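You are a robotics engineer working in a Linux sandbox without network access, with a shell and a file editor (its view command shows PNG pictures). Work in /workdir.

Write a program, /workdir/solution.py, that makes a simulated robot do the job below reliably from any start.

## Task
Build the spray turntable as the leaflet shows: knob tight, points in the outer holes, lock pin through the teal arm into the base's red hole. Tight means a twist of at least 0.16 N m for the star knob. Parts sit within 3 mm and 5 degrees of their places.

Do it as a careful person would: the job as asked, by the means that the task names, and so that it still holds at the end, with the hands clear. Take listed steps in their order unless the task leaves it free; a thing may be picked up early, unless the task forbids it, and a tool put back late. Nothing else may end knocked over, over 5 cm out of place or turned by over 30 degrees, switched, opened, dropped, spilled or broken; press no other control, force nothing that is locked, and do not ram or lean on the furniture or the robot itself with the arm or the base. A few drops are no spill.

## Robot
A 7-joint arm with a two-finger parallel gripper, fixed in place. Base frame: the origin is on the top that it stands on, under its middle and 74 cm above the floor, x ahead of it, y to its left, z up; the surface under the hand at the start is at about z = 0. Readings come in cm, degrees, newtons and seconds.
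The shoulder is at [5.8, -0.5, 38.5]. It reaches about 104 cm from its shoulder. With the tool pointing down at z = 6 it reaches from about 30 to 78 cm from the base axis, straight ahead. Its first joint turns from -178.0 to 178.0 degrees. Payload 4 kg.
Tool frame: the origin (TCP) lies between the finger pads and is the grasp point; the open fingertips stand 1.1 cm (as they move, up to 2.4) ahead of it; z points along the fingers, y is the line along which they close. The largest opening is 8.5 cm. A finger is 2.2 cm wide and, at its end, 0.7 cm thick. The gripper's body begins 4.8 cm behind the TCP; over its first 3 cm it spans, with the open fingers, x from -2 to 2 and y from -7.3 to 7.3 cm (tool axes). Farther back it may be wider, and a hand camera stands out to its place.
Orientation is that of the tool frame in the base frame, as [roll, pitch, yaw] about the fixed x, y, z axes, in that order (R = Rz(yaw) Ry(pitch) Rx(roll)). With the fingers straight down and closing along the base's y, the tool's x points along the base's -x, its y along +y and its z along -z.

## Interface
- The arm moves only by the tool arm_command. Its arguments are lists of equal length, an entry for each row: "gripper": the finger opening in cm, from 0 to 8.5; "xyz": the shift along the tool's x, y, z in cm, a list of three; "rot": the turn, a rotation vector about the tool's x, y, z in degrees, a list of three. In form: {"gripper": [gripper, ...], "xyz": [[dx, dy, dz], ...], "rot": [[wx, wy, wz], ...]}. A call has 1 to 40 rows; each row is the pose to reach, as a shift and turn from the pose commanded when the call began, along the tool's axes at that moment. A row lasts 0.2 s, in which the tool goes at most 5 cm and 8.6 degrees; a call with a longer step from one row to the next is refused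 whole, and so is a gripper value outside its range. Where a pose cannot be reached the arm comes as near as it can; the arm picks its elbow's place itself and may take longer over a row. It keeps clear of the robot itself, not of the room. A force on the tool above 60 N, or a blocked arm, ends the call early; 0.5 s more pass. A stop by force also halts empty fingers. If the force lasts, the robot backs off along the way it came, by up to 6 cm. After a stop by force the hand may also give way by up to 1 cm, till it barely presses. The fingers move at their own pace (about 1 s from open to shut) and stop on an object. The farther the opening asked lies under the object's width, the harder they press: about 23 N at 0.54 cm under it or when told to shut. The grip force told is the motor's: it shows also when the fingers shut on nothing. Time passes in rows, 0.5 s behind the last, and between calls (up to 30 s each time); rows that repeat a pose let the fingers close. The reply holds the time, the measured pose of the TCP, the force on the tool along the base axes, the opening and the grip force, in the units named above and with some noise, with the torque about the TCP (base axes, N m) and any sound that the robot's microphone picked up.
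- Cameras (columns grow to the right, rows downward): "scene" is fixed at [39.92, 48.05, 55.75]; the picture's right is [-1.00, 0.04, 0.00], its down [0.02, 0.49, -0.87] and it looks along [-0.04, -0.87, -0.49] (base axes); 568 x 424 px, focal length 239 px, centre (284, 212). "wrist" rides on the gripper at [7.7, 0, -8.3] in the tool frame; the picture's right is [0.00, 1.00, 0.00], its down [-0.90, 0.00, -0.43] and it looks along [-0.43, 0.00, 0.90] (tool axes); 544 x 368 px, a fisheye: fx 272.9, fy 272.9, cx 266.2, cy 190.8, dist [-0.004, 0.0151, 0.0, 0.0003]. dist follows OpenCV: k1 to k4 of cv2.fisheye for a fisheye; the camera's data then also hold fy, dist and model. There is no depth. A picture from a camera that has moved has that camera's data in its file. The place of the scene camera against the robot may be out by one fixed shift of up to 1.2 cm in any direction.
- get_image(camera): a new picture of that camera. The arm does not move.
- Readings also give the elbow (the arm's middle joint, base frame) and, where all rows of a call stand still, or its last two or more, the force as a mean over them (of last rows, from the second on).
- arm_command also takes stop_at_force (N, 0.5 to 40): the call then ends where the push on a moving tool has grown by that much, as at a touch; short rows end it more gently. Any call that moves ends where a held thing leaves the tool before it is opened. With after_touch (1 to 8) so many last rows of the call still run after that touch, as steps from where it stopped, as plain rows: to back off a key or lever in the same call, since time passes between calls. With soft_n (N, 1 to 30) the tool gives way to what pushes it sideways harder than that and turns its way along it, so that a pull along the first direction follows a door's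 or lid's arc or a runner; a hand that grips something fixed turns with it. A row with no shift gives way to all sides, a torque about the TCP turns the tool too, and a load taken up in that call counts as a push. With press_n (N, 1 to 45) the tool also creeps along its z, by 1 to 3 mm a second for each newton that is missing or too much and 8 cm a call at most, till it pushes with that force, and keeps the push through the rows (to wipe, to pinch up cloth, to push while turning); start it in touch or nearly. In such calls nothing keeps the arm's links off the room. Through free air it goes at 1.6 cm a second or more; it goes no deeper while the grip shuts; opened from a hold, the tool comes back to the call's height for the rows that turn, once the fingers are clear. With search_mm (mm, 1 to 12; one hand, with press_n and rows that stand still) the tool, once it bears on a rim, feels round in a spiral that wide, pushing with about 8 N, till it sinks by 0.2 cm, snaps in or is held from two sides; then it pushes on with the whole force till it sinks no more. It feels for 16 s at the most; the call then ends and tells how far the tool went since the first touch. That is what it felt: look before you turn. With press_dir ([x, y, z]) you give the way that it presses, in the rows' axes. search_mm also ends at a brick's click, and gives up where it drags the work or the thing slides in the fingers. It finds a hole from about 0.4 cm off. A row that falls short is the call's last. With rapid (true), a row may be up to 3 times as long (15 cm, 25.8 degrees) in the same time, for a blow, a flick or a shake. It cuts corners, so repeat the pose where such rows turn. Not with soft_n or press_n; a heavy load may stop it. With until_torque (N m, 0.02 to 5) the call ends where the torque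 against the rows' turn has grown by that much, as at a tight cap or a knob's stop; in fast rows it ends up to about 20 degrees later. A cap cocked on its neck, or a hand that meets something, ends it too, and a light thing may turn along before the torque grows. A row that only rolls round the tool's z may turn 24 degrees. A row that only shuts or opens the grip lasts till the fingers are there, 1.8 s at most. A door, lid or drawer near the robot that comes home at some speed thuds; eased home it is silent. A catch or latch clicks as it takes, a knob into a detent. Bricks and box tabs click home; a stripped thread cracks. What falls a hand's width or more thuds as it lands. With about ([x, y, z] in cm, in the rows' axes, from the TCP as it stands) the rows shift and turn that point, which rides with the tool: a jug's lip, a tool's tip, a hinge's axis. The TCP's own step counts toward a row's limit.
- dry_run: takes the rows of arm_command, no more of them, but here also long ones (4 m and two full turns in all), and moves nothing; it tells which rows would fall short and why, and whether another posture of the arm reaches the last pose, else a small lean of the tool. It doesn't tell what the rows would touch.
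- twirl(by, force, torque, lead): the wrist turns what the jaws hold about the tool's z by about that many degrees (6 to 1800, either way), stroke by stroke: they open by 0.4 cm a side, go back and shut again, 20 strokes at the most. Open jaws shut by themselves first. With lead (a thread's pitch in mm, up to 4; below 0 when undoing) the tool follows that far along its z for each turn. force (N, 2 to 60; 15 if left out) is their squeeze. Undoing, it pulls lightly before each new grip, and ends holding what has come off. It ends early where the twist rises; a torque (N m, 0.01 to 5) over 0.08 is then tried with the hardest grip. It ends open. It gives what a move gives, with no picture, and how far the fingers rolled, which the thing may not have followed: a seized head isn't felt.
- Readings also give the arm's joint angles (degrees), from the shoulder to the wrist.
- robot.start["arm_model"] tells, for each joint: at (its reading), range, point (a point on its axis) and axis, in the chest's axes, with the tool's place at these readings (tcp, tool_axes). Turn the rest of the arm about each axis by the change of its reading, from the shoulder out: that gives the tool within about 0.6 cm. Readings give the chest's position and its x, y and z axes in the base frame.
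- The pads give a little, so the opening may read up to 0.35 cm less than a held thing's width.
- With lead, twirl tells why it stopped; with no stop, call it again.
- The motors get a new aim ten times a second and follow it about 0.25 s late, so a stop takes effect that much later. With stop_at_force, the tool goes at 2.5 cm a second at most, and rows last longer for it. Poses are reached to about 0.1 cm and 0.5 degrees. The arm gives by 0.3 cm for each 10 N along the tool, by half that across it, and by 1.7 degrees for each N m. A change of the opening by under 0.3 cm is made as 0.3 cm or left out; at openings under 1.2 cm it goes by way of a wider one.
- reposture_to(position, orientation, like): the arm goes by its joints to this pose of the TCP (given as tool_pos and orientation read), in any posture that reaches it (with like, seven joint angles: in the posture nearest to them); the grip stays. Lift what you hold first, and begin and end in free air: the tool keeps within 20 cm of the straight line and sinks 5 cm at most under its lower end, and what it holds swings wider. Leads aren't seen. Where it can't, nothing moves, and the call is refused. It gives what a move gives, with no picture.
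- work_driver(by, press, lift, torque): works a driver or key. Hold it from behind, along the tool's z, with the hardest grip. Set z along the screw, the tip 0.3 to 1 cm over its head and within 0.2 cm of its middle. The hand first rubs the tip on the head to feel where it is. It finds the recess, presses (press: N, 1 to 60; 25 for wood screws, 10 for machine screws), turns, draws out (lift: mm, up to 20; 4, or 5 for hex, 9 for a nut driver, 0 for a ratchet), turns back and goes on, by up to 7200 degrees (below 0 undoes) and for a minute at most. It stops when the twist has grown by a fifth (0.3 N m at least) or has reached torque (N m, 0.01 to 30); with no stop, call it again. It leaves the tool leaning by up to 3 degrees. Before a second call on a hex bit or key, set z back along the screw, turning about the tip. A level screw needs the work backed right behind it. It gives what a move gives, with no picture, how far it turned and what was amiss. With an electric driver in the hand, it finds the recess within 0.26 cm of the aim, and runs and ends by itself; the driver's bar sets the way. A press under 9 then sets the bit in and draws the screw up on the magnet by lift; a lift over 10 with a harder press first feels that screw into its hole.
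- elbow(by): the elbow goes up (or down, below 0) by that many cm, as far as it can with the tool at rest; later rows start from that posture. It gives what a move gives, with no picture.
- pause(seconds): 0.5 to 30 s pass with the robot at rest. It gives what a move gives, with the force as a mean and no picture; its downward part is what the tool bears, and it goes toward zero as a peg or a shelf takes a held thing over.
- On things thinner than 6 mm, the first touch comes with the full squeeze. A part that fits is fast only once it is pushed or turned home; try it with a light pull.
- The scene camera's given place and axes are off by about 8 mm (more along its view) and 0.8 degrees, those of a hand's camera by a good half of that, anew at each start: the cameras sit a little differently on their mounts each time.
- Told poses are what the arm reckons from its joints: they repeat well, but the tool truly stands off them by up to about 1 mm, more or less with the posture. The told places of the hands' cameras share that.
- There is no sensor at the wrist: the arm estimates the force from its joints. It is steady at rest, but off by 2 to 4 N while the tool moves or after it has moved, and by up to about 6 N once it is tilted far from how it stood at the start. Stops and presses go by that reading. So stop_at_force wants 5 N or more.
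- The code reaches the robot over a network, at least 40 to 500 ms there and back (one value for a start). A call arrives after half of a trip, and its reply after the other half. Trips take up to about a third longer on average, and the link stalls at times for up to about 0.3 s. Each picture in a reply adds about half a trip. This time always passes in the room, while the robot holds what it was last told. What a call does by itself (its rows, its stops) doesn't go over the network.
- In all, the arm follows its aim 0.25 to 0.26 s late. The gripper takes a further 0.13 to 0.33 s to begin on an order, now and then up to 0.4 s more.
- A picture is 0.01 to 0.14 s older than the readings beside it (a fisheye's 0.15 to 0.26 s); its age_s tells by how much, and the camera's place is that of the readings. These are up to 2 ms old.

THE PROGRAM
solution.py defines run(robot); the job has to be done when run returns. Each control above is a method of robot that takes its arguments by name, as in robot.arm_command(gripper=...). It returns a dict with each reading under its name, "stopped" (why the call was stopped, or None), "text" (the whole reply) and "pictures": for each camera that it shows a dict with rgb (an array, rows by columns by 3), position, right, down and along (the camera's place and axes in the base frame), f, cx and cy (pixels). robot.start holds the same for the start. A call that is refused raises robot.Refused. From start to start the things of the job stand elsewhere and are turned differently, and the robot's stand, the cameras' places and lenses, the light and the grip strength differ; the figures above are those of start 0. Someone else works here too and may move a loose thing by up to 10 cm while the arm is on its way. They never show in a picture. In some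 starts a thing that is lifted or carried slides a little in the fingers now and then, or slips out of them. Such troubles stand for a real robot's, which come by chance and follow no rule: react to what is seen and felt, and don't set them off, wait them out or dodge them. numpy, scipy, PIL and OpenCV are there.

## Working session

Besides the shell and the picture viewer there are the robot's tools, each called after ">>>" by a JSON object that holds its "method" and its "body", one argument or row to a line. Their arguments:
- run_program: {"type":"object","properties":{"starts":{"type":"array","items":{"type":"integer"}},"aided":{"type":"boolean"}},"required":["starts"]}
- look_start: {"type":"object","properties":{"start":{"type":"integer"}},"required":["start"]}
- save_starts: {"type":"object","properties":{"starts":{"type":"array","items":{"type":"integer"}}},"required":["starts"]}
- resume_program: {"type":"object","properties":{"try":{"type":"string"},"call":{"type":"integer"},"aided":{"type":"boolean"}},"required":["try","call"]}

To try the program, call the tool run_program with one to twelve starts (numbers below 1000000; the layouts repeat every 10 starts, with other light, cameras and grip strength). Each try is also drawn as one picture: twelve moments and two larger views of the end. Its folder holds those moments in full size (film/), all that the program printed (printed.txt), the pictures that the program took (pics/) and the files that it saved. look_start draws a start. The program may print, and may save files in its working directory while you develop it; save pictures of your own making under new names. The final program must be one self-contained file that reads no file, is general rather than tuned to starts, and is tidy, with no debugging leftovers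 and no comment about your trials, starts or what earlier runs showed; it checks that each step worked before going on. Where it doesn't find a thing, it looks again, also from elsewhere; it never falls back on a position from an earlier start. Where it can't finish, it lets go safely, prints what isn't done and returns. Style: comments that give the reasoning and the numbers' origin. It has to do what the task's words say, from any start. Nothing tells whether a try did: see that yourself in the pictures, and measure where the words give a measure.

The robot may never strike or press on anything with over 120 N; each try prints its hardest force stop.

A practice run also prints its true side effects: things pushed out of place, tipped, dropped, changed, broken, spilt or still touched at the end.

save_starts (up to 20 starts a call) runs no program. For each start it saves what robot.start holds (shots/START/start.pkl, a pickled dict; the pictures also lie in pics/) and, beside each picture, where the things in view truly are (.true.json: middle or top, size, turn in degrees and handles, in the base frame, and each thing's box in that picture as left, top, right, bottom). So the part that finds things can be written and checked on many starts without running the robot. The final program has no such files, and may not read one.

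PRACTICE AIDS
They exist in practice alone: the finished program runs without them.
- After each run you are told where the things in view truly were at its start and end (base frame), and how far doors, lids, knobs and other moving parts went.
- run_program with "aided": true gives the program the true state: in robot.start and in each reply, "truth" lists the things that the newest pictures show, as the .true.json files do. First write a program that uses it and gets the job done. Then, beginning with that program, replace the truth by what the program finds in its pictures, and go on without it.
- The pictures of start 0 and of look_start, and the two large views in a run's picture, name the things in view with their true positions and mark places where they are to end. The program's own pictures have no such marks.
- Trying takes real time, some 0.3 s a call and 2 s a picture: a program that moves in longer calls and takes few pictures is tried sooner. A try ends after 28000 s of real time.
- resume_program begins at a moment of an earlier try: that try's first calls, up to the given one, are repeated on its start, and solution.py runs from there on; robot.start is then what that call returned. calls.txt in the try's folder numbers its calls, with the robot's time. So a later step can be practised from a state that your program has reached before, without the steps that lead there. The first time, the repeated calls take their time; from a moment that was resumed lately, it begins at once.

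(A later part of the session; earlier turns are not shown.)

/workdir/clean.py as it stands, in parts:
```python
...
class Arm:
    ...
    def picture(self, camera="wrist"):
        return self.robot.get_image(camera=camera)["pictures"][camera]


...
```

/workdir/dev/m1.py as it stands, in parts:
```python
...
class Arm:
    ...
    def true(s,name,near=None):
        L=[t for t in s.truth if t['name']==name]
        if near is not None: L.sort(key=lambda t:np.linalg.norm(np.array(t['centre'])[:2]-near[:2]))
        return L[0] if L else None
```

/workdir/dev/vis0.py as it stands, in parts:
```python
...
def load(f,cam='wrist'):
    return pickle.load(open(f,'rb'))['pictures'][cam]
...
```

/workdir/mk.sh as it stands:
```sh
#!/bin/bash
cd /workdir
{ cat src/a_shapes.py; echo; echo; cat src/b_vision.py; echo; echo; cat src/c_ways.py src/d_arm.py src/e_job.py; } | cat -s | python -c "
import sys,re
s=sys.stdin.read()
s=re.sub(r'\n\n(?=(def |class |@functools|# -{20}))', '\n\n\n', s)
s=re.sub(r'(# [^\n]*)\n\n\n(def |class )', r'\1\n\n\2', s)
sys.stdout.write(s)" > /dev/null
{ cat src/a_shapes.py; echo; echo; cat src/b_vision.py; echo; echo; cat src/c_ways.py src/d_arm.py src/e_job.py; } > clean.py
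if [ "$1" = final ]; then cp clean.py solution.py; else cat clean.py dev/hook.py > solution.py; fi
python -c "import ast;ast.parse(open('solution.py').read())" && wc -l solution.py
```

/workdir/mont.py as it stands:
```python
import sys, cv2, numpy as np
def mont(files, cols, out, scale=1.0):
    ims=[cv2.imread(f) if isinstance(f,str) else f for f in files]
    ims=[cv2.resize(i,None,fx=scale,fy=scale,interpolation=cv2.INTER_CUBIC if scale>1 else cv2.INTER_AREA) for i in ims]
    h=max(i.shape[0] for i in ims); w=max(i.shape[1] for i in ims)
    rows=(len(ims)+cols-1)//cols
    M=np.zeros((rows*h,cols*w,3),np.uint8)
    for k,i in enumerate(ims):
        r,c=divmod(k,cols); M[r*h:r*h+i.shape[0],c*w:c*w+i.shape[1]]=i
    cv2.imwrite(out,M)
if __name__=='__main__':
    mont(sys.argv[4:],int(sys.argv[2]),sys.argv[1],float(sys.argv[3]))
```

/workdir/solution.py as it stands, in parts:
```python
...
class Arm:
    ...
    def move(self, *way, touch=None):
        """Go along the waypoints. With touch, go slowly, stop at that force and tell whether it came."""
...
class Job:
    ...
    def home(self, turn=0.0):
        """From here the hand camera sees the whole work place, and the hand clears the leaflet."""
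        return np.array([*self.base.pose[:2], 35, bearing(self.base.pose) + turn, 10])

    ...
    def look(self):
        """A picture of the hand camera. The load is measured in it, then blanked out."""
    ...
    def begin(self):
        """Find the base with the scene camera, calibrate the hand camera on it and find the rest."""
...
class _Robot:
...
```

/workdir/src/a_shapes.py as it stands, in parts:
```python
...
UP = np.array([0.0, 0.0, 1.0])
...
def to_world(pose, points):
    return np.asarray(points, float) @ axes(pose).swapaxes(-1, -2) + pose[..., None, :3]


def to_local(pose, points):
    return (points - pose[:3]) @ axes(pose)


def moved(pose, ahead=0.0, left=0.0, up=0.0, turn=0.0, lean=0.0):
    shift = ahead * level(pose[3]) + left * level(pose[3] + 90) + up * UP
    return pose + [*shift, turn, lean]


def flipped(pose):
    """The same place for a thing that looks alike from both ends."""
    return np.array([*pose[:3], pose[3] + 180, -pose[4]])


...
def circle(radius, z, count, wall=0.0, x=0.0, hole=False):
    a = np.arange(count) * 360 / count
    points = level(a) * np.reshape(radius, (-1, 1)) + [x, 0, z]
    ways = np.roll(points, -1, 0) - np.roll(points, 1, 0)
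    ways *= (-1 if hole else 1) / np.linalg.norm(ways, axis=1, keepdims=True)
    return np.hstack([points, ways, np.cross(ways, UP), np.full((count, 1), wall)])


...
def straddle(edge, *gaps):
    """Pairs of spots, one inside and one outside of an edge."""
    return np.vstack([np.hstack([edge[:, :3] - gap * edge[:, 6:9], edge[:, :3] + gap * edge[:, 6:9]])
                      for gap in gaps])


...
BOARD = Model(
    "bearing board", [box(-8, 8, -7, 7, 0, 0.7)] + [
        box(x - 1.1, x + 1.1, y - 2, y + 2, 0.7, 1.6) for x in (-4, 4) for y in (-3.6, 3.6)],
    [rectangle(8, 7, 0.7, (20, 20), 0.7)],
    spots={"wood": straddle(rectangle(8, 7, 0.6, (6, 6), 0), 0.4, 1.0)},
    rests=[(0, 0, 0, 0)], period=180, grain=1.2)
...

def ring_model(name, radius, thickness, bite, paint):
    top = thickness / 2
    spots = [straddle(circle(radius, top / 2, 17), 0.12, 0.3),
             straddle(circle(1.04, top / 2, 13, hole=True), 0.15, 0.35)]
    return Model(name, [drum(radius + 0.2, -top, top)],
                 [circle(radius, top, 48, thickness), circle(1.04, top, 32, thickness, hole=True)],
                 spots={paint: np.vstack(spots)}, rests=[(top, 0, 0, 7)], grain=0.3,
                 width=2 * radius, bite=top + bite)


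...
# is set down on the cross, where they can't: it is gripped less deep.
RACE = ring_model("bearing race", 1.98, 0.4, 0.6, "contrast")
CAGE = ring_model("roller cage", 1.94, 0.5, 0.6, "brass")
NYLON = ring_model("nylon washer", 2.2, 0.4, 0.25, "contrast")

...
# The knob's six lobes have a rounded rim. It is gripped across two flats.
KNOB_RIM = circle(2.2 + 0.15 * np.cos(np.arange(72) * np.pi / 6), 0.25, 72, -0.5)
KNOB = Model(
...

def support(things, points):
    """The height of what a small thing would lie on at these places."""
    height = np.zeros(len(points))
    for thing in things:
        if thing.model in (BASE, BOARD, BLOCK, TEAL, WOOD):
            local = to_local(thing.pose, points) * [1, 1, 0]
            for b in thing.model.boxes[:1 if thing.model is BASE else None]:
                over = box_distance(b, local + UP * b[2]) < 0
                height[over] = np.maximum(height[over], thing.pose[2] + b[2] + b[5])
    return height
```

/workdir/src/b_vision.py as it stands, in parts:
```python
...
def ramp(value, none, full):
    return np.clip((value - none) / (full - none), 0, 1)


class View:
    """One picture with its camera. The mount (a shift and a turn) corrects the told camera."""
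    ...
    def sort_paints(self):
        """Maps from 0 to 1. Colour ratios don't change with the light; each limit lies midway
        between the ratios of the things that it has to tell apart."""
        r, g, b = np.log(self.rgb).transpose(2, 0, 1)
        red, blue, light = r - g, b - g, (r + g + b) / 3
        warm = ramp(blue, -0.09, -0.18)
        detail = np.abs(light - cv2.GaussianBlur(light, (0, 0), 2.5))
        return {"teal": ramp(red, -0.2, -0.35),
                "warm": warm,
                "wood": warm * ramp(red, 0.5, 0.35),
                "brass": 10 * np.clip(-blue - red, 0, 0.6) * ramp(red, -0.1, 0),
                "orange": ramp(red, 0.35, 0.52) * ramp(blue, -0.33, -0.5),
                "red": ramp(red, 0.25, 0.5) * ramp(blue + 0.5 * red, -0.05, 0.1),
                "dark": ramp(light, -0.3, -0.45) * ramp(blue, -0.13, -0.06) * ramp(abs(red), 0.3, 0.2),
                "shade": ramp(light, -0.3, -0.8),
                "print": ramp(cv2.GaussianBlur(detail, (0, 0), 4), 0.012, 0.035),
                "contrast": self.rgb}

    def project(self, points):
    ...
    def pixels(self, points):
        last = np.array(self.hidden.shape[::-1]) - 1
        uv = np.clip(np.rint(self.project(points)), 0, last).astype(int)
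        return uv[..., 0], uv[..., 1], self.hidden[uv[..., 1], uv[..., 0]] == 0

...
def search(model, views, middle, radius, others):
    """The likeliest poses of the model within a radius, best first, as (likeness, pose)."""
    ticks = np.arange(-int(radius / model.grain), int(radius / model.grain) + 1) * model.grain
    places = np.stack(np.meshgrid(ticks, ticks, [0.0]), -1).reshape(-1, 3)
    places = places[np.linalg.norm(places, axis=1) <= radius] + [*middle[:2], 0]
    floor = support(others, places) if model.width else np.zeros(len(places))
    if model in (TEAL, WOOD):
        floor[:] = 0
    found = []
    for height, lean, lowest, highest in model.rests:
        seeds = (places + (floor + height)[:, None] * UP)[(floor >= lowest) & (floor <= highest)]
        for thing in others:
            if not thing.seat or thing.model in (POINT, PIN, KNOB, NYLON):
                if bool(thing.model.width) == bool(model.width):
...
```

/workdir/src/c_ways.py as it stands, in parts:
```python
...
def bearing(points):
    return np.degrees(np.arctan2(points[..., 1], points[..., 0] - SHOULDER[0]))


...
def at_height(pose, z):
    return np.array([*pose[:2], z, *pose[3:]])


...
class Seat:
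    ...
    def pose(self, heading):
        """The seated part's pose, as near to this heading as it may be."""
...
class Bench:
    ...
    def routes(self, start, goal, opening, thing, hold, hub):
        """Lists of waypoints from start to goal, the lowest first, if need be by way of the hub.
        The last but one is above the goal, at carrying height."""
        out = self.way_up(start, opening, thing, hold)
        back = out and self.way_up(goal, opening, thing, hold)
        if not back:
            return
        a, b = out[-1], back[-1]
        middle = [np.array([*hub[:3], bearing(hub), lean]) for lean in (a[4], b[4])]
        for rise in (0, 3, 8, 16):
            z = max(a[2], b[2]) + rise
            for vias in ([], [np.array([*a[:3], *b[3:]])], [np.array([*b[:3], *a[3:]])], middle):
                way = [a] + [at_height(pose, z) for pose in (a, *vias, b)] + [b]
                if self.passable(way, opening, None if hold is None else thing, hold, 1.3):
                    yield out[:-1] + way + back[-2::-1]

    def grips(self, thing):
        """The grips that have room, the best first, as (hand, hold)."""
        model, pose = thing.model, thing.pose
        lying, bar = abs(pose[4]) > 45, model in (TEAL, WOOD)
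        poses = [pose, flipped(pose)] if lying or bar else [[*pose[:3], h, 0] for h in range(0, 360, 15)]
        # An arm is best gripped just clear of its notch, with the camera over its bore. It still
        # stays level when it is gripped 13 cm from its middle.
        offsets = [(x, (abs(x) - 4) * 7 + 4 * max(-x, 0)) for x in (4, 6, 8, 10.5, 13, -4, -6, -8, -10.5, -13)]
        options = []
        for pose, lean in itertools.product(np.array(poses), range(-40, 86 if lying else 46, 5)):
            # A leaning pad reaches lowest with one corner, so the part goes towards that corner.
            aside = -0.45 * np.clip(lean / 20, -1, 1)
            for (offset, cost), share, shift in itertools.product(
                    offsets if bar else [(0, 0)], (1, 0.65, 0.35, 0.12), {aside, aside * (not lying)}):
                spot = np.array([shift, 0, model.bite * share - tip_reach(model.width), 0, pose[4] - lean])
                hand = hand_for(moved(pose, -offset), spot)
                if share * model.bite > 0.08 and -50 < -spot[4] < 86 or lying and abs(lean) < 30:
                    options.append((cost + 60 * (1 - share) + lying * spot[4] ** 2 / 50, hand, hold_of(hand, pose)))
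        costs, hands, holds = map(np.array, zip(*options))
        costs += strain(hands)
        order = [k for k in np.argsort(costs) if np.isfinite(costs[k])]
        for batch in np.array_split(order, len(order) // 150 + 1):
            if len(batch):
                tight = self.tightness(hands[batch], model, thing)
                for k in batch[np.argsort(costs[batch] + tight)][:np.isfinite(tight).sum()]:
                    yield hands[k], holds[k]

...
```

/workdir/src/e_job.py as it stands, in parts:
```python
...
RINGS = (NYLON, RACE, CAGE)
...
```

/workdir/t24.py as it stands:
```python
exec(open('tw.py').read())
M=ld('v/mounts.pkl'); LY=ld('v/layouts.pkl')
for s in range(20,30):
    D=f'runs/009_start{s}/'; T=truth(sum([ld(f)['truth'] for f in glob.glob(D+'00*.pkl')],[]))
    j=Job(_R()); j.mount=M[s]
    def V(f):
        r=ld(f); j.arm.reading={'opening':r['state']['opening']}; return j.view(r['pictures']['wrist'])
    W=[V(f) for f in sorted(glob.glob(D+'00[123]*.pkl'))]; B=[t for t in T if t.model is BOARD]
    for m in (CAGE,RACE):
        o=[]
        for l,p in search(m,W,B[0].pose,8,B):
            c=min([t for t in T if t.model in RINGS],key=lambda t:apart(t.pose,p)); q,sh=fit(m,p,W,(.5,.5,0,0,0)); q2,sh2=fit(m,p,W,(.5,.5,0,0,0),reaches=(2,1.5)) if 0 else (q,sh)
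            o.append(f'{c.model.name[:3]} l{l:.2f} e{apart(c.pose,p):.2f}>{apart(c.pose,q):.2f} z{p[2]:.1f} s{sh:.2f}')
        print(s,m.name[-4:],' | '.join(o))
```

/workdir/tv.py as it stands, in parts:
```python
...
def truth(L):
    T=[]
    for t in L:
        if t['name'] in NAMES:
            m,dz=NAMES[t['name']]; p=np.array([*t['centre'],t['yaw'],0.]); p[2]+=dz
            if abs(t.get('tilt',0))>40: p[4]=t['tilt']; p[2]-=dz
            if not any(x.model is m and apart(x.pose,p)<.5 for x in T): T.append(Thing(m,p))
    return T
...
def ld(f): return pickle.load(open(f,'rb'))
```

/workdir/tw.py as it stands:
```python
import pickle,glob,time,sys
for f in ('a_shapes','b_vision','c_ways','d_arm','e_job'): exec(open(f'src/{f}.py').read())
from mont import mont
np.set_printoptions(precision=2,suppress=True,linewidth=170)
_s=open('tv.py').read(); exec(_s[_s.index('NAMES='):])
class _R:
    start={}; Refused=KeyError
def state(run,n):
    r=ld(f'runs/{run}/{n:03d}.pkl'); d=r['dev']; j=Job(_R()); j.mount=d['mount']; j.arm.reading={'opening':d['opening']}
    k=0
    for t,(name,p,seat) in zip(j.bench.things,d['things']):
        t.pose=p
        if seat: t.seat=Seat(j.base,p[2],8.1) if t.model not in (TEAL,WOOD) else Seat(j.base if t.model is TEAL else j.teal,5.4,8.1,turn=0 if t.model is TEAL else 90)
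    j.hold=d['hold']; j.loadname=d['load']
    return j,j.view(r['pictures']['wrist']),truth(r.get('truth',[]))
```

```bash
cd /workdir && cat > t25.py <<'E'
exec(open('tw.py').read())
M=ld('v/mounts.pkl'); ims=[]
for s in range(20,30):
    D=f'runs/009_start{s}/'; T=truth(sum([ld(f)['truth'] for f in glob.glob(D+'00*.pkl')],[]))
    B=[t for t in T if t.model is BOARD][0]
    best=None
    for f in sorted(glob.glob(D+'00[123]*.pkl')):
        r=ld(f); v=View(r['pictures']['wrist'],M[s]); u=v.project(B.pose[:3])
        d=np.hypot(*(u-[266,190]))
        if best is None or d<best[0]: best=(d,v,u)
    d,v,u=best; im=cv2.getRectSubPix(v.picture['rgb'][...,::-1].copy(),(130,130),tuple(map(float,u))); ims.append(im)
    print(s,[(t.model.name[:3],to_local(B.pose,t.pose[:3]).round(1)) for t in T if t.model in RINGS], np.linalg.norm(v.place-B.pose[:3]).round())
mont(ims,5,'v/a.png',2.6)
E
timeout 200 python t25.py
```

```text
20 [('bea', array([-4. , -3.6,  1.8])), ('rol', array([-4. ,  3.7,  1.9])), ('bea', array([ 4. , -3.7,  1.8])), ('nyl', array([4. , 3.6, 1.8]))] 50.0
21 [('bea', array([-4. , -3.6,  1.8])), ('rol', array([-4. ,  3.6,  1.9])), ('bea', array([ 4. , -3.6,  1.8])), ('nyl', array([4.1, 3.6, 1.8]))] 54.0
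22 [('bea', array([-4. , -3.5,  1.8])), ('rol', array([-4. ,  3.7,  1.9])), ('bea', array([ 4.1, -3.5,  1.8])), ('nyl', array([4. , 3.7, 1.8]))] 60.0
23 [('bea', array([-4.1, -3.6,  1.8])), ('rol', array([-4. ,  3.6,  1.9])), ('bea', array([ 4. , -3.6,  1.8])), ('nyl', array([4. , 3.6, 1.8]))] 57.0
24 [('bea', array([-3.9, -3.5,  1.8])), ('rol', array([-4.1,  3.6,  1.9])), ('bea', array([ 4. , -3.5,  1.8])), ('nyl', array([3.9, 3.7, 1.8]))] 55.0
25 [('bea', array([-4. , -3.6,  1.8])), ('rol', array([-4. ,  3.5,  1.9])), ('bea', array([ 4. , -3.7,  1.8])), ('nyl', array([3.9, 3.5, 1.8]))] 56.0
26 [('bea', array([-4. , -3.5,  1.8])), ('rol', array([-3.9,  3.7,  1.9])), ('bea', array([ 4. , -3.6,  1.8])), ('nyl', array([4.1, 3.6, 1.8]))] 51.0
27 [('bea', array([-3.9, -3.6,  1.8])), ('rol', array([-3.9,  3.6,  1.9])), ('bea', array([ 4. , -3.6,  1.8])), ('nyl', array([4. , 3.6, 1.8]))] 54.0
28 [('bea', array([-4.1, -3.6,  1.8])), ('rol', array([-4.1,  3.6,  1.9])), ('bea', array([ 4. , -3.6,  1.8])), ('nyl', array([4. , 3.6, 1.8]))] 60.0
29 [('bea', array([-4. , -3.6,  1.8])), ('rol', array([-4. ,  3.6,  1.9])), ('bea', array([ 4. , -3.5,  1.8])), ('nyl', array([4. , 3.7, 1.8]))] 51.0
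```

View /workdir/v/a.png

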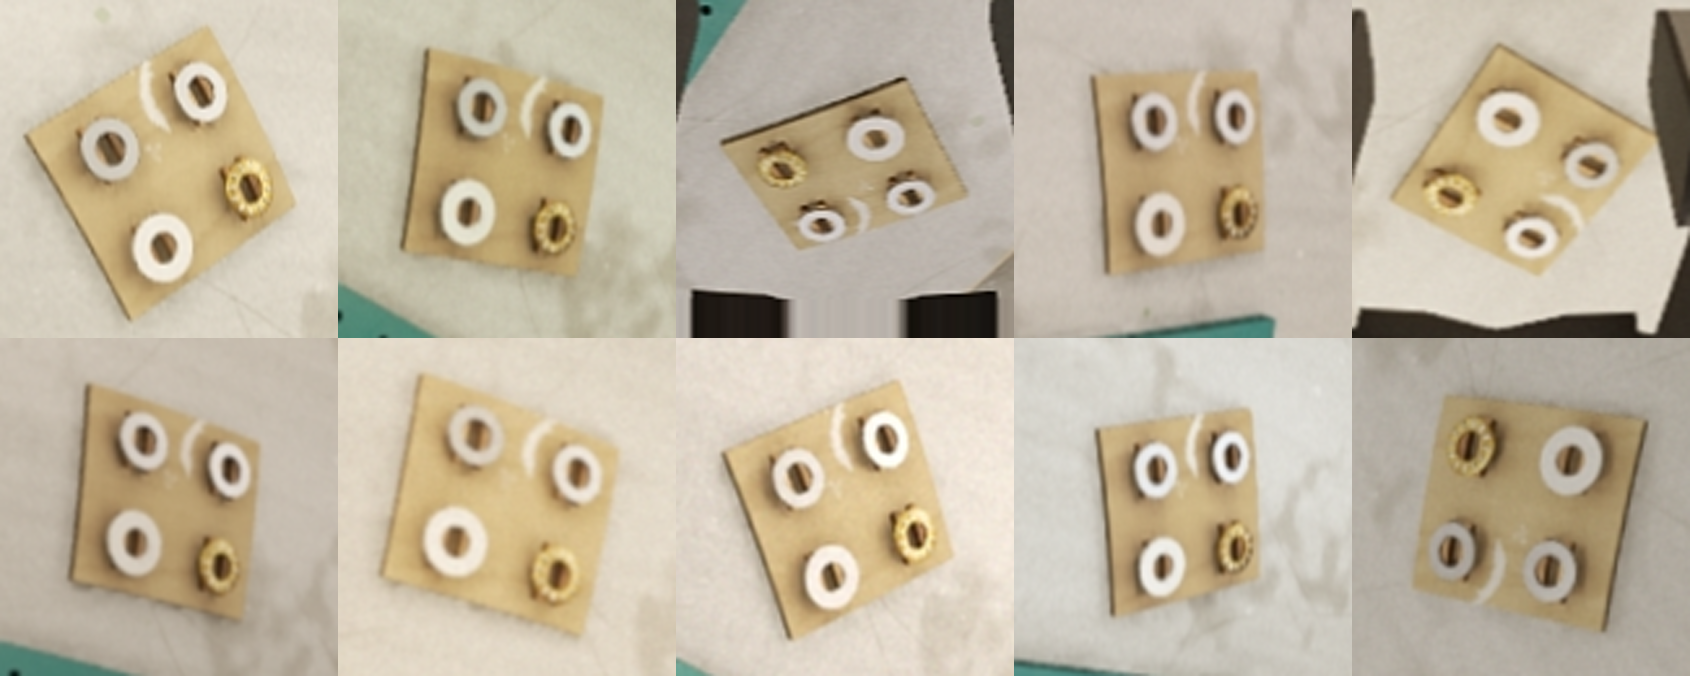

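```bash
cd /workdir && cat > t25.py <<'E'
exec(open('tw.py').read())
M=ld('v/mounts.pkl'); ims=[]
for s in range(20,30):
    D=f'runs/009_start{s}/'; T=truth(sum([ld(f)['truth'] for f in glob.glob(D+'00*.pkl')],[]))
    B=[t for t in T if t.model is BOARD][0]; C=[t for t in T if t.model is CAGE][0]
    best=None
    for f in sorted(glob.glob(D+'00[123]*.pkl')):
        r=ld(f); v=View(r['pictures']['wrist'],M[s]); u=v.project(B.pose[:3])
        d=np.hypot(*(u-[266,190]))
        if best is None or d<best[0]: best=(d,v,u)
    d,v,u=best
    r,g,b=np.log(v.rgb).transpose(2,0,1)
    row=[]
    for m in ((g-b)-(r-g), (g-b)-2*(r-g), (v.rgb[...,1]-v.rgb[...,2])-(v.rgb[...,0]-v.rgb[...,1])):
        o=[]
        for rad in (.01,.5,1.5,2.3,2.6,3.0):
            c,w,_=v.pixels(to_world(C.pose,circle(rad,.2,16)[:,:3])); o.append(m[w,c].mean())
        row.append(np.array(o))
    print(s,*row)
    m=(g-b)-2*(r-g)
    ims.append(cv2.cvtColor(cv2.getRectSubPix(np.uint8(np.clip(128+400*m,0,255)),(130,130),tuple(map(float,u))),cv2.COLOR_GRAY2BGR))
mont(ims,5,'v/a.png',2.2)
E
timeout 200 python t25.py
```

```text
20 [0.2  0.18 0.23 0.2  0.15 0.13] [-0.17 -0.08  0.15  0.06  0.04  0.05] [-0.    0.02  0.17  0.1   0.09  0.09]
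21 [0.13 0.29 0.19 0.19 0.14 0.1 ] [-0.2   0.01  0.09  0.04  0.01 -0.  ] [-0.01  0.04  0.12  0.08  0.07  0.06]
22 [0.19 0.25 0.24 0.22 0.17 0.14] [-0.1   0.02  0.16  0.09  0.06  0.05] [0.02 0.06 0.17 0.11 0.1  0.09]
23 [0.25 0.24 0.17 0.18 0.14 0.1 ] [-0.1  -0.06  0.05  0.04  0.02  0.01] [0.01 0.02 0.1  0.08 0.07 0.06]
24 [0.14 0.2  0.18 0.2  0.16 0.13] [-0.14 -0.04  0.13  0.09  0.07  0.06] [0.01 0.05 0.16 0.12 0.11 0.1 ]
25 [0.18 0.26 0.21 0.19 0.14 0.11] [-0.19 -0.04  0.12  0.04  0.01  0.01] [-0.01  0.02  0.15  0.09  0.07  0.07]
26 [0.12 0.16 0.19 0.19 0.16 0.14] [-0.24 -0.15  0.12  0.07  0.06  0.06] [-0.02  0.01  0.14  0.11  0.1   0.1 ]
27 [0.1  0.2  0.21 0.18 0.14 0.12] [-0.34 -0.1   0.15  0.06  0.04  0.04] [-0.03  0.01  0.18  0.11  0.09  0.09]
28 [0.09 0.25 0.18 0.16 0.13 0.09] [-0.19 -0.04  0.07  0.01 -0.01 -0.01] [-0.01  0.03  0.11  0.07  0.06  0.05]
29 [0.09 0.18 0.21 0.2  0.16 0.12] [-0.26 -0.11  0.13  0.07  0.04  0.03] [-0.02  0.01  0.16  0.1   0.09  0.08]
```

View /workdir/v/a.png

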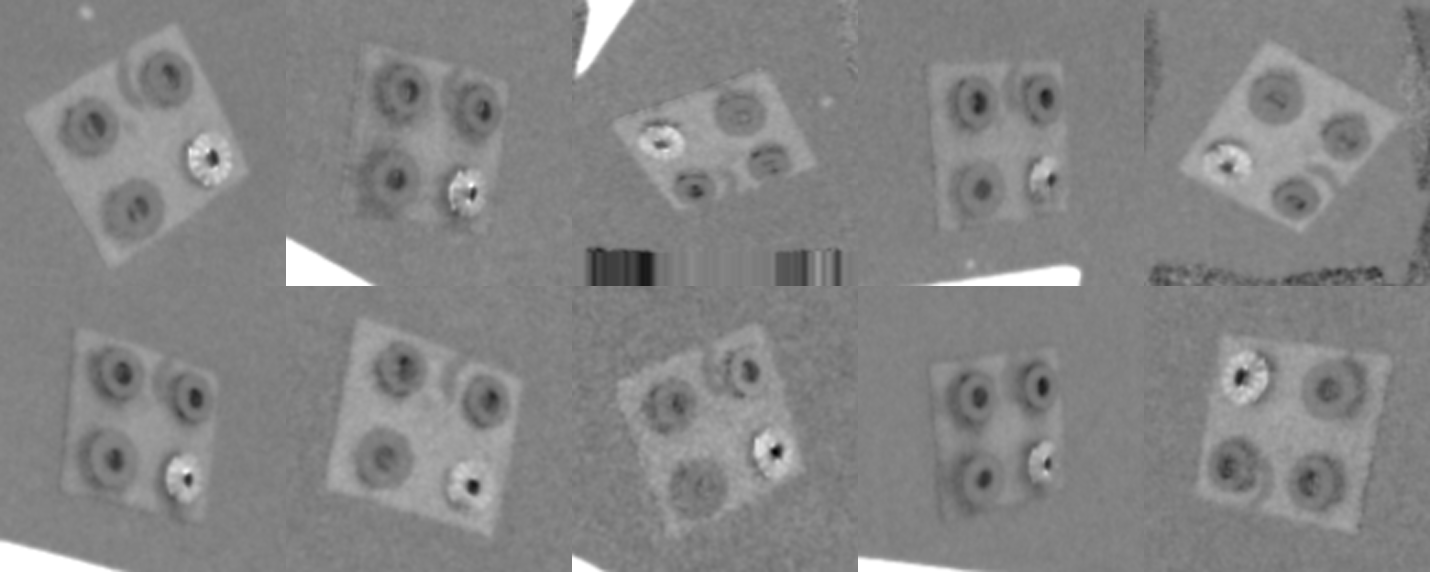

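```bash
cd /workdir && python - <<'E'
s=open('src/a_shapes.py').read()
s=s.replace('''def ring_model(name, radius, thickness, bite, paint):
    top = thickness / 2
    spots = [straddle(circle(radius, top / 2, 17), 0.12, 0.3),
             straddle(circle(1.04, top / 2, 13, hole=True), 0.15, 0.35)]''','''def ring_model(name, radius, thickness, bite, paint, gaps):
    top = thickness / 2
    spots = [straddle(circle(radius, top / 2, 17), *gaps), straddle(circle(1.04, top / 2, 13, hole=True), *gaps)]''')
s=s.replace('0.6, "contrast")','0.6, "contrast", (0.13, 0.32))').replace('0.25, "contrast")','0.25, "contrast", (0.13, 0.32))').replace('0.6, "brass")','0.6, "brass", (0.3, 0.55))')
s=s.replace("KNOB_RIM = circle(2.2 + 0.15 * np.cos(np.arange(72) * np.pi / 6), 0.25, 72, -0.5)","KNOB_RIM = circle(2.32 + 0.15 * np.cos(np.arange(72) * np.pi / 6), 0.22, 72, -0.7)")
open('src/a_shapes.py','w').write(s)
s=open('src/b_vision.py').read()
s=s.replace('"brass": 10 * np.clip(-blue - red, 0, 0.6) * ramp(red, -0.1, 0),','"brass": 25 * np.clip(-blue - 2 * red, 0, 0.4) * ramp(red, -0.05, 0),')
open('src/b_vision.py','w').write(s)
E
timeout 280 python t24.py | grep cage;  timeout 280 python t22.py
```

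```text
20 cage rol l0.94 e0.05>0.21 z1.9 s0.83 | rol l0.42 e2.12>2.09 z0.9 s0.49 | bea l0.40 e3.97>4.06 z0.9 s0.41
21 cage rol l0.75 e0.14>0.21 z1.9 s0.88 | rol l0.44 e2.88>3.18 z0.9 s0.34 | rol l0.38 e2.53>2.23 z0.9 s0.56
22 cage rol l0.97 e0.33>0.28 z1.9 s0.88 | bea l0.54 e3.89>4.11 z0.9 s0.42 | rol l0.49 e2.05>1.82 z0.9 s0.55
23 cage rol l0.48 e0.69>0.40 z1.9 s0.89 | rol l0.45 e2.00>2.32 z0.9 s0.51 | bea l0.41 e2.31>2.53 z0.9 s0.54
24 cage rol l0.88 e0.05>0.15 z1.9 s0.78 | bea l0.54 e3.75>3.44 z0.9 s0.44 | rol l0.50 e2.22>1.92 z1.9 s0.57
25 cage rol l0.78 e0.15>0.20 z1.9 s0.83 | rol l0.41 e2.29>2.11 z1.9 s0.61 | rol l0.40 e2.31>2.63 z0.9 s0.35
26 cage rol l0.90 e0.20>0.14 z1.9 s0.72 | bea l0.50 e3.74>3.50 z0.9 s0.41 | rol l0.45 e1.95>1.68 z0.9 s0.61
27 cage rol l0.88 e0.24>0.35 z1.9 s0.79 | rol l0.40 e2.00>2.07 z0.9 s0.60 | rol l0.34 e2.90>3.01 z0.9 s0.33
28 cage rol l0.65 e1.25>1.26 z0.9 s0.99 | rol l0.39 e2.10>2.51 z0.9 s0.47 | bea l0.37 e3.91>3.90 z0.9 s0.54
29 cage rol l0.96 e0.12>0.15 z1.9 s0.93 | rol l0.46 e2.90>3.05 z0.9 s0.30 | bea l0.42 e4.00>4.16 z0.9 s0.44
20 6 []
21 10 ['roller cage NONE']
22 6 ['bearing race 0.40 t-0', 'bearing race 0.35 t-0']
23 11 ['lock pin 0.34 t0', 'roller cage NONE']
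24 7 []
25 6 []
26 6 []
27 7 ['painting point 0.67 t111', 'roller cage 0.35 t0', 'close painting point e0.60 l0.64 m1.56 riv0.00', 'close painting point e0.63 l0.61 m1.61 riv0.00']
28 11 ['point block 0.31 t0', 'bearing race 1.41 t-0', 'roller cage NONE', 'close bearing race e2.41 l0.43 m0.75 riv0.71', 'close bearing race e2.36 l0.47 m0.73 riv0.72', 'close bearing race e2.32 l0.47 m0.68 riv0.77', 'close bearing race e2.23 l0.51 m0.86 riv0.75']
29 7 ['point block 1.36 t0']
bearing board          10 mean [0.1  0.91] min [0.02 0.83] max [0.24 0.94]
point block            10 mean [0.23 0.78] min [0.04 0.64] max [1.36 0.88]
teal arm               10 mean [0.08 1.  ] min [0.01 0.99] max [0.22 1.  ]
wooden arm             10 mean [0.11 0.97] min [0.04 0.9 ] max [0.18 1.  ]
star knob              10 mean [0.12 0.77] min [0.04 0.68] max [0.18 0.85]
lock pin               10 mean [0.18 0.83] min [0.06 0.76] max [0.34 0.91]
painting point         40 mean [0.12 0.8 ] min [0.01 0.62] max [0.67 0.91]
nylon washer           10 mean [0.15 0.99] min [0.06 0.98] max [0.27 1.  ]
bearing race           20 mean [0.28 0.95] min [0.11 0.92] max [1.41 0.98]
roller cage            7 mean [0.21 0.81] min [0.15 0.68] max [0.35 0.87]
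close bearing race     33 mean [0.36 0.91 0.67 0.37] min [ 0.01  0.43  0.21 -0.09] max [2.41 1.   0.82 0.59]
close roller cage      8 mean [0.08 0.72 0.78 0.41] min [0.06 0.63 0.7  0.34] max [0.11 0.84 0.86 0.6 ]
close nylon washer     10 mean [0.07 1.   0.8  0.61] min [0.01 1.   0.71 0.46] max [0.16 1.   0.9  0.72]
close star knob        12 mean [ 0.06  0.95  1.    1.95 20.22] min [0.03 0.9  0.99 1.9  0.01] max [ 0.1   0.99  1.    1.99 59.86]
close painting point   30 mean [0.1  0.81 0.96 1.77] min [0.01 0.61 0.88 1.56] max [0.63 0.94 1.   1.9 ]
```

```bash
cd /workdir && python - <<'E'
def sub(f,a,b):
    s=open(f).read(); assert s.count(a)==1,(f,a,s.count(a)); open(f,'w').write(s.replace(a,b))
A,B,C,D,J=[f'src/{n}.py' for n in ('a_shapes','b_vision','c_ways','d_arm','e_job')]
sub(A,'''def support(things, points):
    """The height of what a small thing would lie on at these places."""''','''def support(things, points, radius):
    """The height of what a small thing of this radius would lie on at these places."""''')
sub(A,"local + UP * b[2]) < 0","local + UP * b[2]) < radius - 0.3")
sub(B,"support(others, places) if","support(others, places, model.width / 2) if")
sub(C,'''            z = max(a[2], b[2]) + rise
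            for vias in ([], [np.array([*a[:3], *b[3:]])], [np.array([*b[:3], *a[3:]])], middle):
                way = [a] + [at_height(pose, z) for pose in (a, *vias, b)] + [b]
''','''            for vias in ([], [np.array([*a[:3], *b[3:]])], [np.array([*b[:3], *a[3:]])], middle):
                way = [a] + [moved(pose, up=rise) for pose in (a, *vias, b)] + [b]
''')
sub(C,"middle = [np.array([*hub[:3], bearing(hub), lean]) for lean in (a[4], b[4])]","middle = [np.array([*hub[:2], max(a[2], b[2]), bearing(hub), lean]) for lean in (a[4], b[4])]")
sub(C,"poses = [pose, flipped(pose)] if lying or bar else [[*pose[:3], h, 0] for h in range(0, 360, 15)]",
"poses = [pose, flipped(pose)] if lying or bar else [moved(pose, turn=a) for a in range(0, 360, model.period or 15)]")
sub(C,"itertools.product(np.array(poses), range","itertools.product(poses, range")
E
./mk.sh && timeout 560 python t19.py 0 1 2 3 4 5 6 7 8 9 | grep -E "layout|knob|FAIL|pin|point 4"
```

```text
1416 solution.py
layout 0
  star knob          pick [ 38.2  13.1   6.  390.    0. ] hold [ 0.  -1.4  0. ] n 6 6 zmax 13 place [ 51.9 -11.7  11.2 345.    0. ] fall 0.00 0.2s
  lock pin           pick [ 35.2   8.    8.5 375.    0. ] hold [ 0.  -1.4  0. ] n 6 6 zmax 21 place [ 55.7 -15.7   8.8 345.    0. ] fall 0.00 0.6s
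  painting point 4   pick [ 43.   10.4   5.  375.    0. ] hold [ 0. -2.  0.] n 6 6 zmax 14 place [ 62.3 -22.5   8.8 345.    0. ] fall 0.00 0.5s
layout 1
  star knob          pick [ -1.1  40.8   6.  473.    0. ] hold [ 0.  -1.4  0. ] n 6 6 zmax 13 place [35.  30.  11.2 45.   0. ] fall 0.00 0.2s
  lock pin           pick [ -1.8  34.8   8.5 458.    0. ] hold [ 0.  -1.4  0. ] n 6 6 zmax 18 place [30.4 33.   8.8  0.   0. ] fall 0.00 0.4s
  painting point 4   pick [  4.4  40.1   5.  458.    0. ] hold [ 0. -2.  0.] n 6 6 zmax 14 place [26.8 17.4  8.8 75.   0. ] fall 0.00 0.4s
layout 2
  star knob          pick [ 40.3  69.    6.  405.   15. ] hold [ -0.3  -1.4 -15. ] n 6 6 zmax 13 place [28.6 41.  11.2 60.  15. ] fall 0.00 0.2s
  lock pin           pick [ 34.5  67.4   8.5 420.    5. ] hold [-0.1 -1.4 -5. ] n 6 6 zmax 18 place [34.  42.2  9.  45.   5. ] fall 0.15 0.4s
   FAIL painting point 4 [ 41.7  63.7   3.  105.    0. ]
layout 3
  star knob          pick [ 39.7  28.4   6.  412.    0. ] hold [ 0.  -1.4  0. ] n 6 6 zmax 13 place [ 45.5 -12.   11.2 345.    0. ] fall 0.00 0.2s
  lock pin           pick [ 34.1  26.2   8.5 397.    0. ] hold [ 0.  -1.4  0. ] n 6 6 zmax 21 place [ 40.9 -15.    8.8   0.    0. ] fall 0.00 0.7s
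  painting point 4   pick [ 41.7  23.3   5.  397.    0. ] hold [ 0. -2.  0.] n 6 6 zmax 17 place [ 32.9 -20.2   8.8  45.    0. ] fall 0.00 0.6s
layout 4
  star knob          pick [ 71.7  35.1   6.  366.   10. ] hold [ -0.2  -1.4 -10. ] n 6 6 zmax 13 place [44.1 15.  11.2 15.  10. ] fall 0.00 0.2s
  lock pin           pick [ 66.2  37.5   8.5 396.    5. ] hold [-0.1 -1.4 -5. ] n 6 6 zmax 21 place [40.5 10.8  9.  15.   5. ] fall 0.15 3.0s
  painting point 4   pick [ 69.5  30.1   5.  381.    0. ] hold [ 0. -2.  0.] n 6 6 zmax 14 place [ 32.8  24.8   8.8 345.    0. ] fall 0.00 0.5s
layout 5
  star knob          pick [ 37.9  32.8   6.  410.    0. ] hold [ 0.  -1.4  0. ] n 6 6 zmax 13 place [45.  -4.8 11.2  0.   0. ] fall 0.00 0.3s
  lock pin           pick [ 36.8  26.9   8.5 395.    0. ] hold [ 0.  -1.4  0. ] n 6 6 zmax 21 place [ 46.4 -10.1   8.8 315.    0. ] fall 0.00 0.7s
  painting point 4   pick [ 24.6  38.9   4.  425.    0. ] hold [ 0. -2.  0.] n 6 6 zmax 17 place [30.5 -8.7  8.8 45.   0. ] fall 0.00 0.6s
layout 6
  star knob          pick [ 44.8  25.3   6.  410.    0. ] hold [ 0.  -1.4  0. ] n 6 6 zmax 13 place [ 50.8  -7.   11.2 345.    0. ] fall 0.00 0.2s
  lock pin           pick [ 39.2  23.3   8.5 395.    0. ] hold [ 0.  -1.4  0. ] n 6 6 zmax 18 place [55.7 -4.4  8.8  0.   0. ] fall 0.00 0.5s
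  painting point 4   pick [ 46.7  20.1   5.  380.    0. ] hold [ 0. -2.  0.] n 8 6 zmax 14 place [ 57.8 -20.2   8.8 345.    0. ] fall 0.00 0.5s
layout 7
  star knob          pick [ 33.2  26.6   6.  394.    0. ] hold [ 0.  -1.4  0. ] n 6 6 zmax 13 place [46.9 -2.6 11.2  0.   0. ] fall 0.00 0.2s
  lock pin           pick [ 30.6  21.3   8.5 394.    0. ] hold [ 0.  -1.4  0. ] n 6 6 zmax 18 place [47.5  2.9  8.8 45.   0. ] fall 0.00 0.5s
  painting point 4   pick [ 46.7  32.4   2.7  94.  -35. ] hold [ -0.   -1.9 -76. ] n 6 7 zmax 13 place [ 31.    0.6   8.1 300.   76. ] fall 0.75 0.5s
layout 8
  star knob          pick [ 43.9  31.5   6.  426.    0. ] hold [ 0.  -1.4  0. ] n 6 6 zmax 13 place [44.7 -2.4 11.2  0.   0. ] fall 0.00 0.2s
  lock pin           pick [ 39.   28.    8.5 396.    0. ] hold [ 0.  -1.4  0. ] n 6 6 zmax 18 place [ 48.9  -6.    8.8 345.    0. ] fall 0.00 0.5s
  painting point 4   pick [ 47.1  27.    5.  396.    0. ] hold [ 0. -2.  0.] n 6 6 zmax 17 place [ 34.9 -13.7   8.8  45.    0. ] fall 0.00 0.5s
layout 9
  star knob          pick [ 37.7  18.5   6.  409.    0. ] hold [ 0.  -1.4  0. ] n 6 6 zmax 13 place [ 44.3 -18.   11.2 330.    0. ] fall 0.00 0.2s
  lock pin           pick [ 32.   16.6   8.5 394.    0. ] hold [ 0.  -1.4  0. ] n 6 6 zmax 18 place [ 47.6 -13.6   8.8  15.    0. ] fall 0.00 0.5s
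  painting point 4   pick [ 39.5  13.3   5.  379.    0. ] hold [ 0. -2.  0.] n 6 6 zmax 14 place [ 32.3  -9.    8.8 345.    0. ] fall 0.00 0.5s
```

```bash
cd /workdir && timeout 100 python t19.py 2 | tail -5; python -c "
import pickle,numpy as np
np.set_printoptions(precision=1,suppress=True)
LY=pickle.load(open('v/layouts.pkl','rb'))
for s in range(10):
    b=[p for n,p in LY[s] if n=='base'][0]; l=LY[s][-1][1]; d=b[:2]-l[:2]; a=np.radians(l[3]); print(s,b,l,'ahead %.1f left %.1f'%(d@[np.cos(a),np.sin(a)],d@[-np.sin(a),np.cos(a)]))
"; ls runs/009_start22; ls shots/2/pics 2>/dev/null
```

```text
  lock pin           pick [ 34.5  67.4   8.5 420.    5. ] hold [-0.1 -1.4 -5. ] n 6 6 zmax 18 place [34.  42.2  9.  45.   5. ] fall 0.15 0.4s
  painting point 1   pick [ 37.4  56.8   5.  420.    0. ] hold [ 0. -2.  0.] n 6 6 zmax 14 place [32.  26.4  8.8 45.   0. ] fall 0.00 1.0s
  painting point 2   pick [ 35.9  62.1   5.  420.    0. ] hold [ 0. -2.  0.] n 6 6 zmax 14 place [25.2 55.6  8.8 75.   0. ] fall 0.00 0.7s
  painting point 3   pick [ 43.2  58.4   5.  420.    0. ] hold [ 0. -2.  0.] n 6 6 zmax 14 place [43.2 44.4  8.8 45.   0. ] fall 0.00 0.5s
   FAIL painting point 4 [ 41.7  63.7   3.  105.    0. ]
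0 [ 51.9 -11.7   0.  -46.    0. ] [ 35.7 -29.9   0.  391.4   0. ] ahead 23.3 left 7.1
1 [ 35.  30.   0. 147.   0.] [ 42.8  12.7   0.  439.8   0. ] ahead 15.6 left 10.7
2 [28.6 41.   0.  13.   0. ] [ 14.6  45.2   0.  366.5   0. ] ahead 13.4 left -5.8
3 [  45.5  -12.     0.  -147.     0. ] [ 34.7 -24.5   0.  409.9   0. ] ahead 16.5 left -0.2
4 [  44.1   15.     0.  -131.     0. ] [ 40.1  46.8   0.  335.3   0. ] ahead 16.9 left -27.2
5 [ 45.   -4.8   0.  -75.    0. ] [ 36.  -17.4   0.  404.    0. ] ahead 15.2 left 2.8
6 [50.8 -7.   0.  28.   0. ] [ 38.4 -25.7   0.  397.2   0. ] ahead 21.2 left 7.4
7 [46.9 -2.6  0.  84.   0. ] [ 34.9 -17.4   0.  393.4   0. ] ahead 18.2 left 5.8
8 [ 44.7  -2.4   0.  -41.    0. ] [ 41.9 -21.2   0.  416.2   0. ] ahead 17.2 left 8.1
9 [ 44.3 -18.    0.   53.    0. ] [ 29.2 -30.1   0.  404.8   0. ] ahead 19.3 left -2.0
000_start.pkl
001_survey.pkl
002_survey.pkl
003_survey.pkl
004_race.pkl
005_nylon.pkl
006_knob.pkl
007_point.pkl
008_base.pkl
009_scene.pkl
calls.txt
film
film.png
pics
printed.txt
solution.py
000_scene.json
000_scene.png
000_scene.true.json
000_wrist.json
000_wrist.png
000_wrist.true.json
```

```bash
cd /workdir && python - <<'E'
import json,pickle,numpy as np
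np.set_printoptions(precision=1,suppress=True)
LY=pickle.load(open('v/layouts.pkl','rb'))
for s in range(10):
    t=json.load(open(f'shots/{s}/pics/000_scene.true.json'))
    L=t if isinstance(t,list) else t.get('things',t)
    for x in L:
        if x['name']=='leaflet':
            c=np.array(x['centre']); b=[p for n,p in LY[s] if n=='base'][0]; l=LY[s][-1][1]; a=np.radians(l[3])
            print(s,{k:v for k,v in x.items() if k not in('name','box')},'est centre',l[:2]-6.7*np.array([np.cos(a),np.sin(a)]),l[3]%360)
E
cat > t26.py <<'E'
exec(open('tw.py').read())
ims=[ld(f'runs/009_start22/00{k}_survey.pkl')['pictures']['wrist']['rgb'][...,::-1] for k in (1,2,3)]+[cv2.imread('shots/2/pics/000_scene.png')]
mont(ims,2,'v/a.png',1.3)
E
python t26.py
```

```text
0 {'centre': [26.7, -35.9, 13.3], 'size': [42.0, 19.3, 26.5], 'yaw': 123.0, 'tilt': 0, 'foot_top_z': [0.0, 26.5]} est centre [ 30.  -33.4] 31.350000000000023
2 {'centre': [5.0, 44.3, 13.3], 'size': [42.0, 19.3, 26.5], 'yaw': 94.0, 'tilt': 0, 'foot_top_z': [0.0, 26.5]} est centre [ 8.  44.5] 6.5
3 {'centre': [28.2, -32.3, 13.3], 'size': [42.0, 19.3, 26.5], 'yaw': 140.0, 'tilt': 0, 'foot_top_z': [0.0, 26.5]} est centre [ 30.4 -29.6] 49.94117647058823
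6 {'centre': [30.3, -32.0, 13.3], 'size': [42.0, 19.3, 26.5], 'yaw': 130.0, 'tilt': 0, 'foot_top_z': [0.0, 26.5]} est centre [ 33.1 -29.8] 37.25
7 {'centre': [26.6, -22.8, 13.3], 'size': [42.0, 19.3, 26.5], 'yaw': 121.0, 'tilt': 0, 'foot_top_z': [0.0, 26.5]} est centre [ 29.4 -21.1] 33.43421052631578
```

View /workdir/v/a.png

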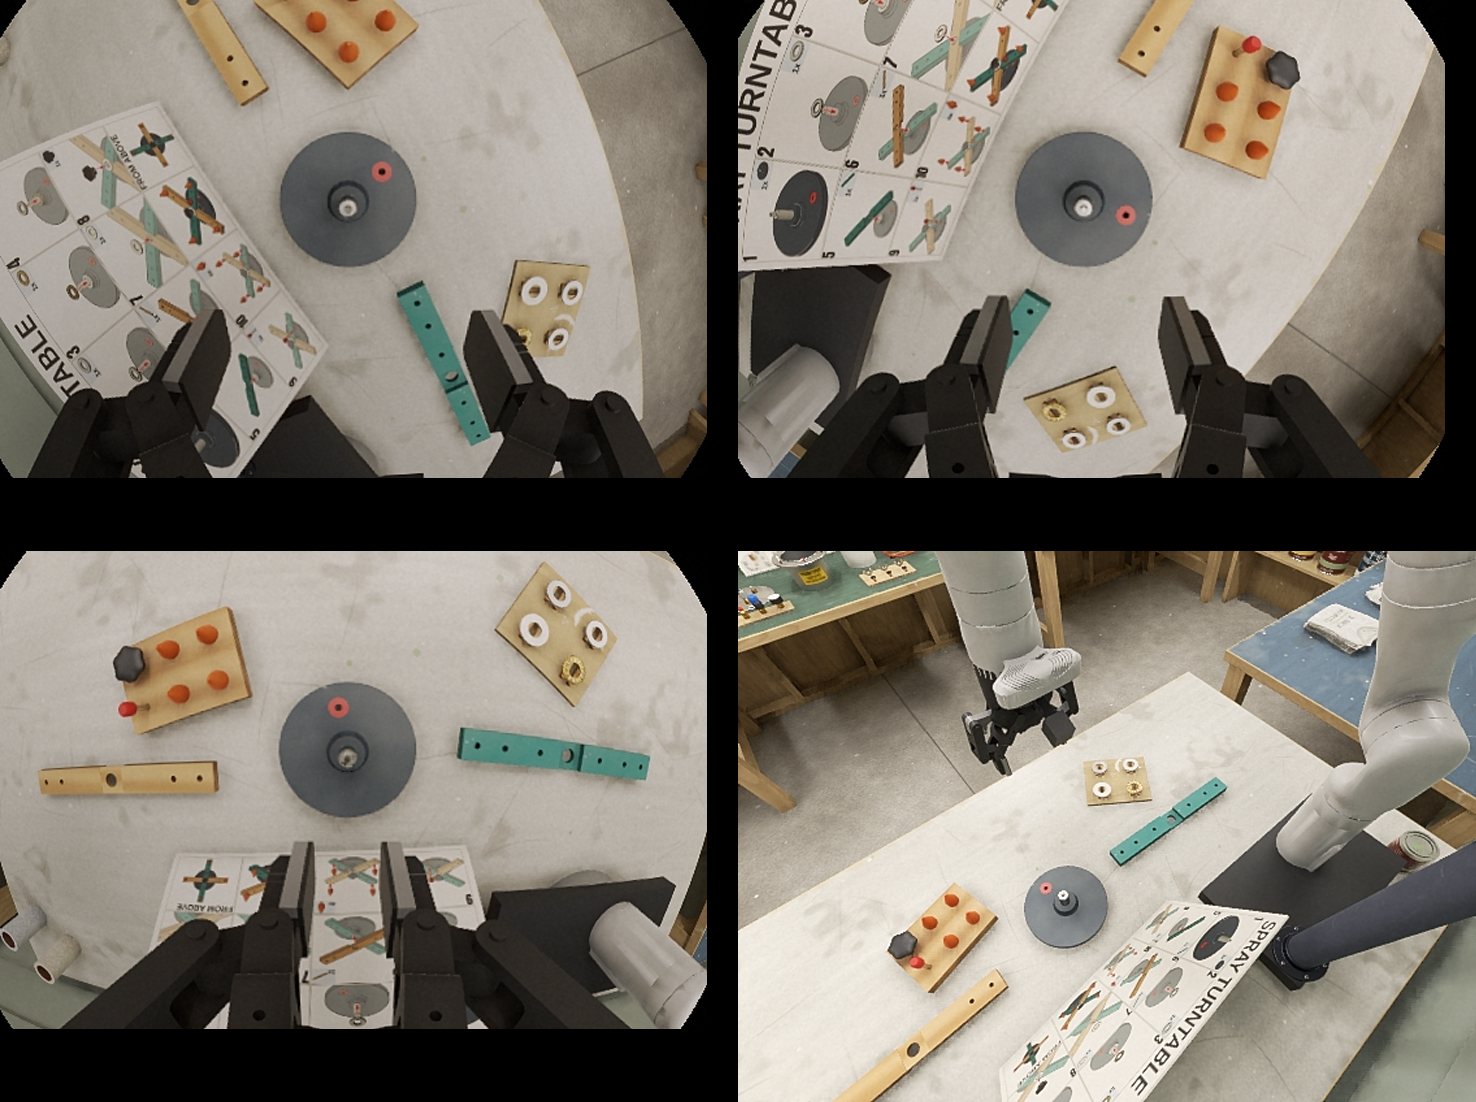

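```bash
cd /workdir && ./mk.sh && cat >> solution.py <<'E'

def run(robot):
    robot=_Robot(robot); j=Job(robot); j.begin(); L=j.leaflet.pose; print('leaflet',L,'base',j.base.pose)
    j.arm.jaws=0.0
    for z in (6,):
        # fingers lean 30 deg towards the sheet; camera on the far side from the sheet
        h=np.array([*to_world(L,[[3,-5,z+2]])[0],L[3],-30])
        j.arm.move(j.home(-50)); j.arm.move(moved(h,5,up=14),h); j.look()
        t=j.arm.move(moved(h,-7.5),touch=6)
        tip=to_world(j.arm.pose,[[-1.1,0,-2.42]])[0]
        print('touch',t,'tip in leaflet frame',to_local(L,tip),j.arm.reading['contact_force'])
        j.look(); j.arm.move(h); j.look()
E
```

```text
1416 solution.py
```

>>> {"method": "run_program", "body": {
  "starts": [22],
  "aided": true
}}

```text
start 22: the program ran to its end; ended at 48 s after 21 calls; force stops 0; side effects: none; picture: runs/012_start22/film.png
truly, at the start (base frame, cm): turntable base middle [28.6, 41.0, 4.1], turned 13.0 degrees; bearing race middle [47.7, 6.6, 1.8], turned 56.0 degrees; roller cage middle [41.7, 10.6, 1.9], turned 56.0 degrees; bearing race middle [52.2, 13.3, 1.8], turned 56.0 degrees; lower cross arm middle [29.7, 9.6, 0.9], turned 88.0 degrees; upper cross arm middle [24.4, 75.2, 0.9], turned 92.0 degrees; nylon washer middle [46.2, 17.3, 1.8], turned 56.0 degrees; lock pin middle [34.5, 67.4, 4.4], turned 105.0 degrees; painting point middle [43.2, 58.4, 3.7], turned 105.0 degrees; painting point middle [37.4, 56.8, 3.7], turned 105.0 degrees; painting point middle [41.7, 63.7, 3.7], turned 105.0 degrees; painting point middle [35.9, 62.1, 3.7], turned 105.0 degrees; star knob middle [40.3, 69.0, 3.8], turned 105.0 degrees; bearing board middle [47.0, 11.9, 0.8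], turned 56.0 degrees
truly, at the end (base frame, cm): turntable base middle [28.6, 41.0, 4.1], turned 13.0 degrees; bearing race middle [47.7, 6.6, 1.8], turned 56.0 degrees; roller cage middle [41.7, 10.6, 1.9], turned 56.0 degrees; lower cross arm middle [29.7, 9.6, 0.9], turned 88.0 degrees; upper cross arm middle [24.4, 75.2, 0.9], turned 92.0 degrees; lock pin middle [34.5, 67.4, 4.4], turned 105.0 degrees; painting point middle [43.2, 58.4, 3.7], turned 105.0 degrees; painting point middle [37.4, 56.8, 3.7], turned 105.0 degrees; painting point middle [41.7, 63.7, 3.7], turned 105.0 degrees; painting point middle [35.9, 62.1, 3.7], turned 105.0 degrees; star knob middle [40.3, 69.0, 3.8], turned 105.0 degrees; leaflet middle [3.7, 44.2, 13.3], turned 92.0 degrees; point block middle [38.8, 62.9, 1.2], turned 105.0 degrees; bearing board middle [47.0, 11.9, 0.8], turned 56.0 degrees
leaflet [ 14.68  45.3    0.   366.5    0.  ] base [28.68 41.03 -0.   13.1   0.  ]
touch True tip in leaflet frame [-4.86 -4.88  6.43] [-1.7, 2.3, 1.3]
```

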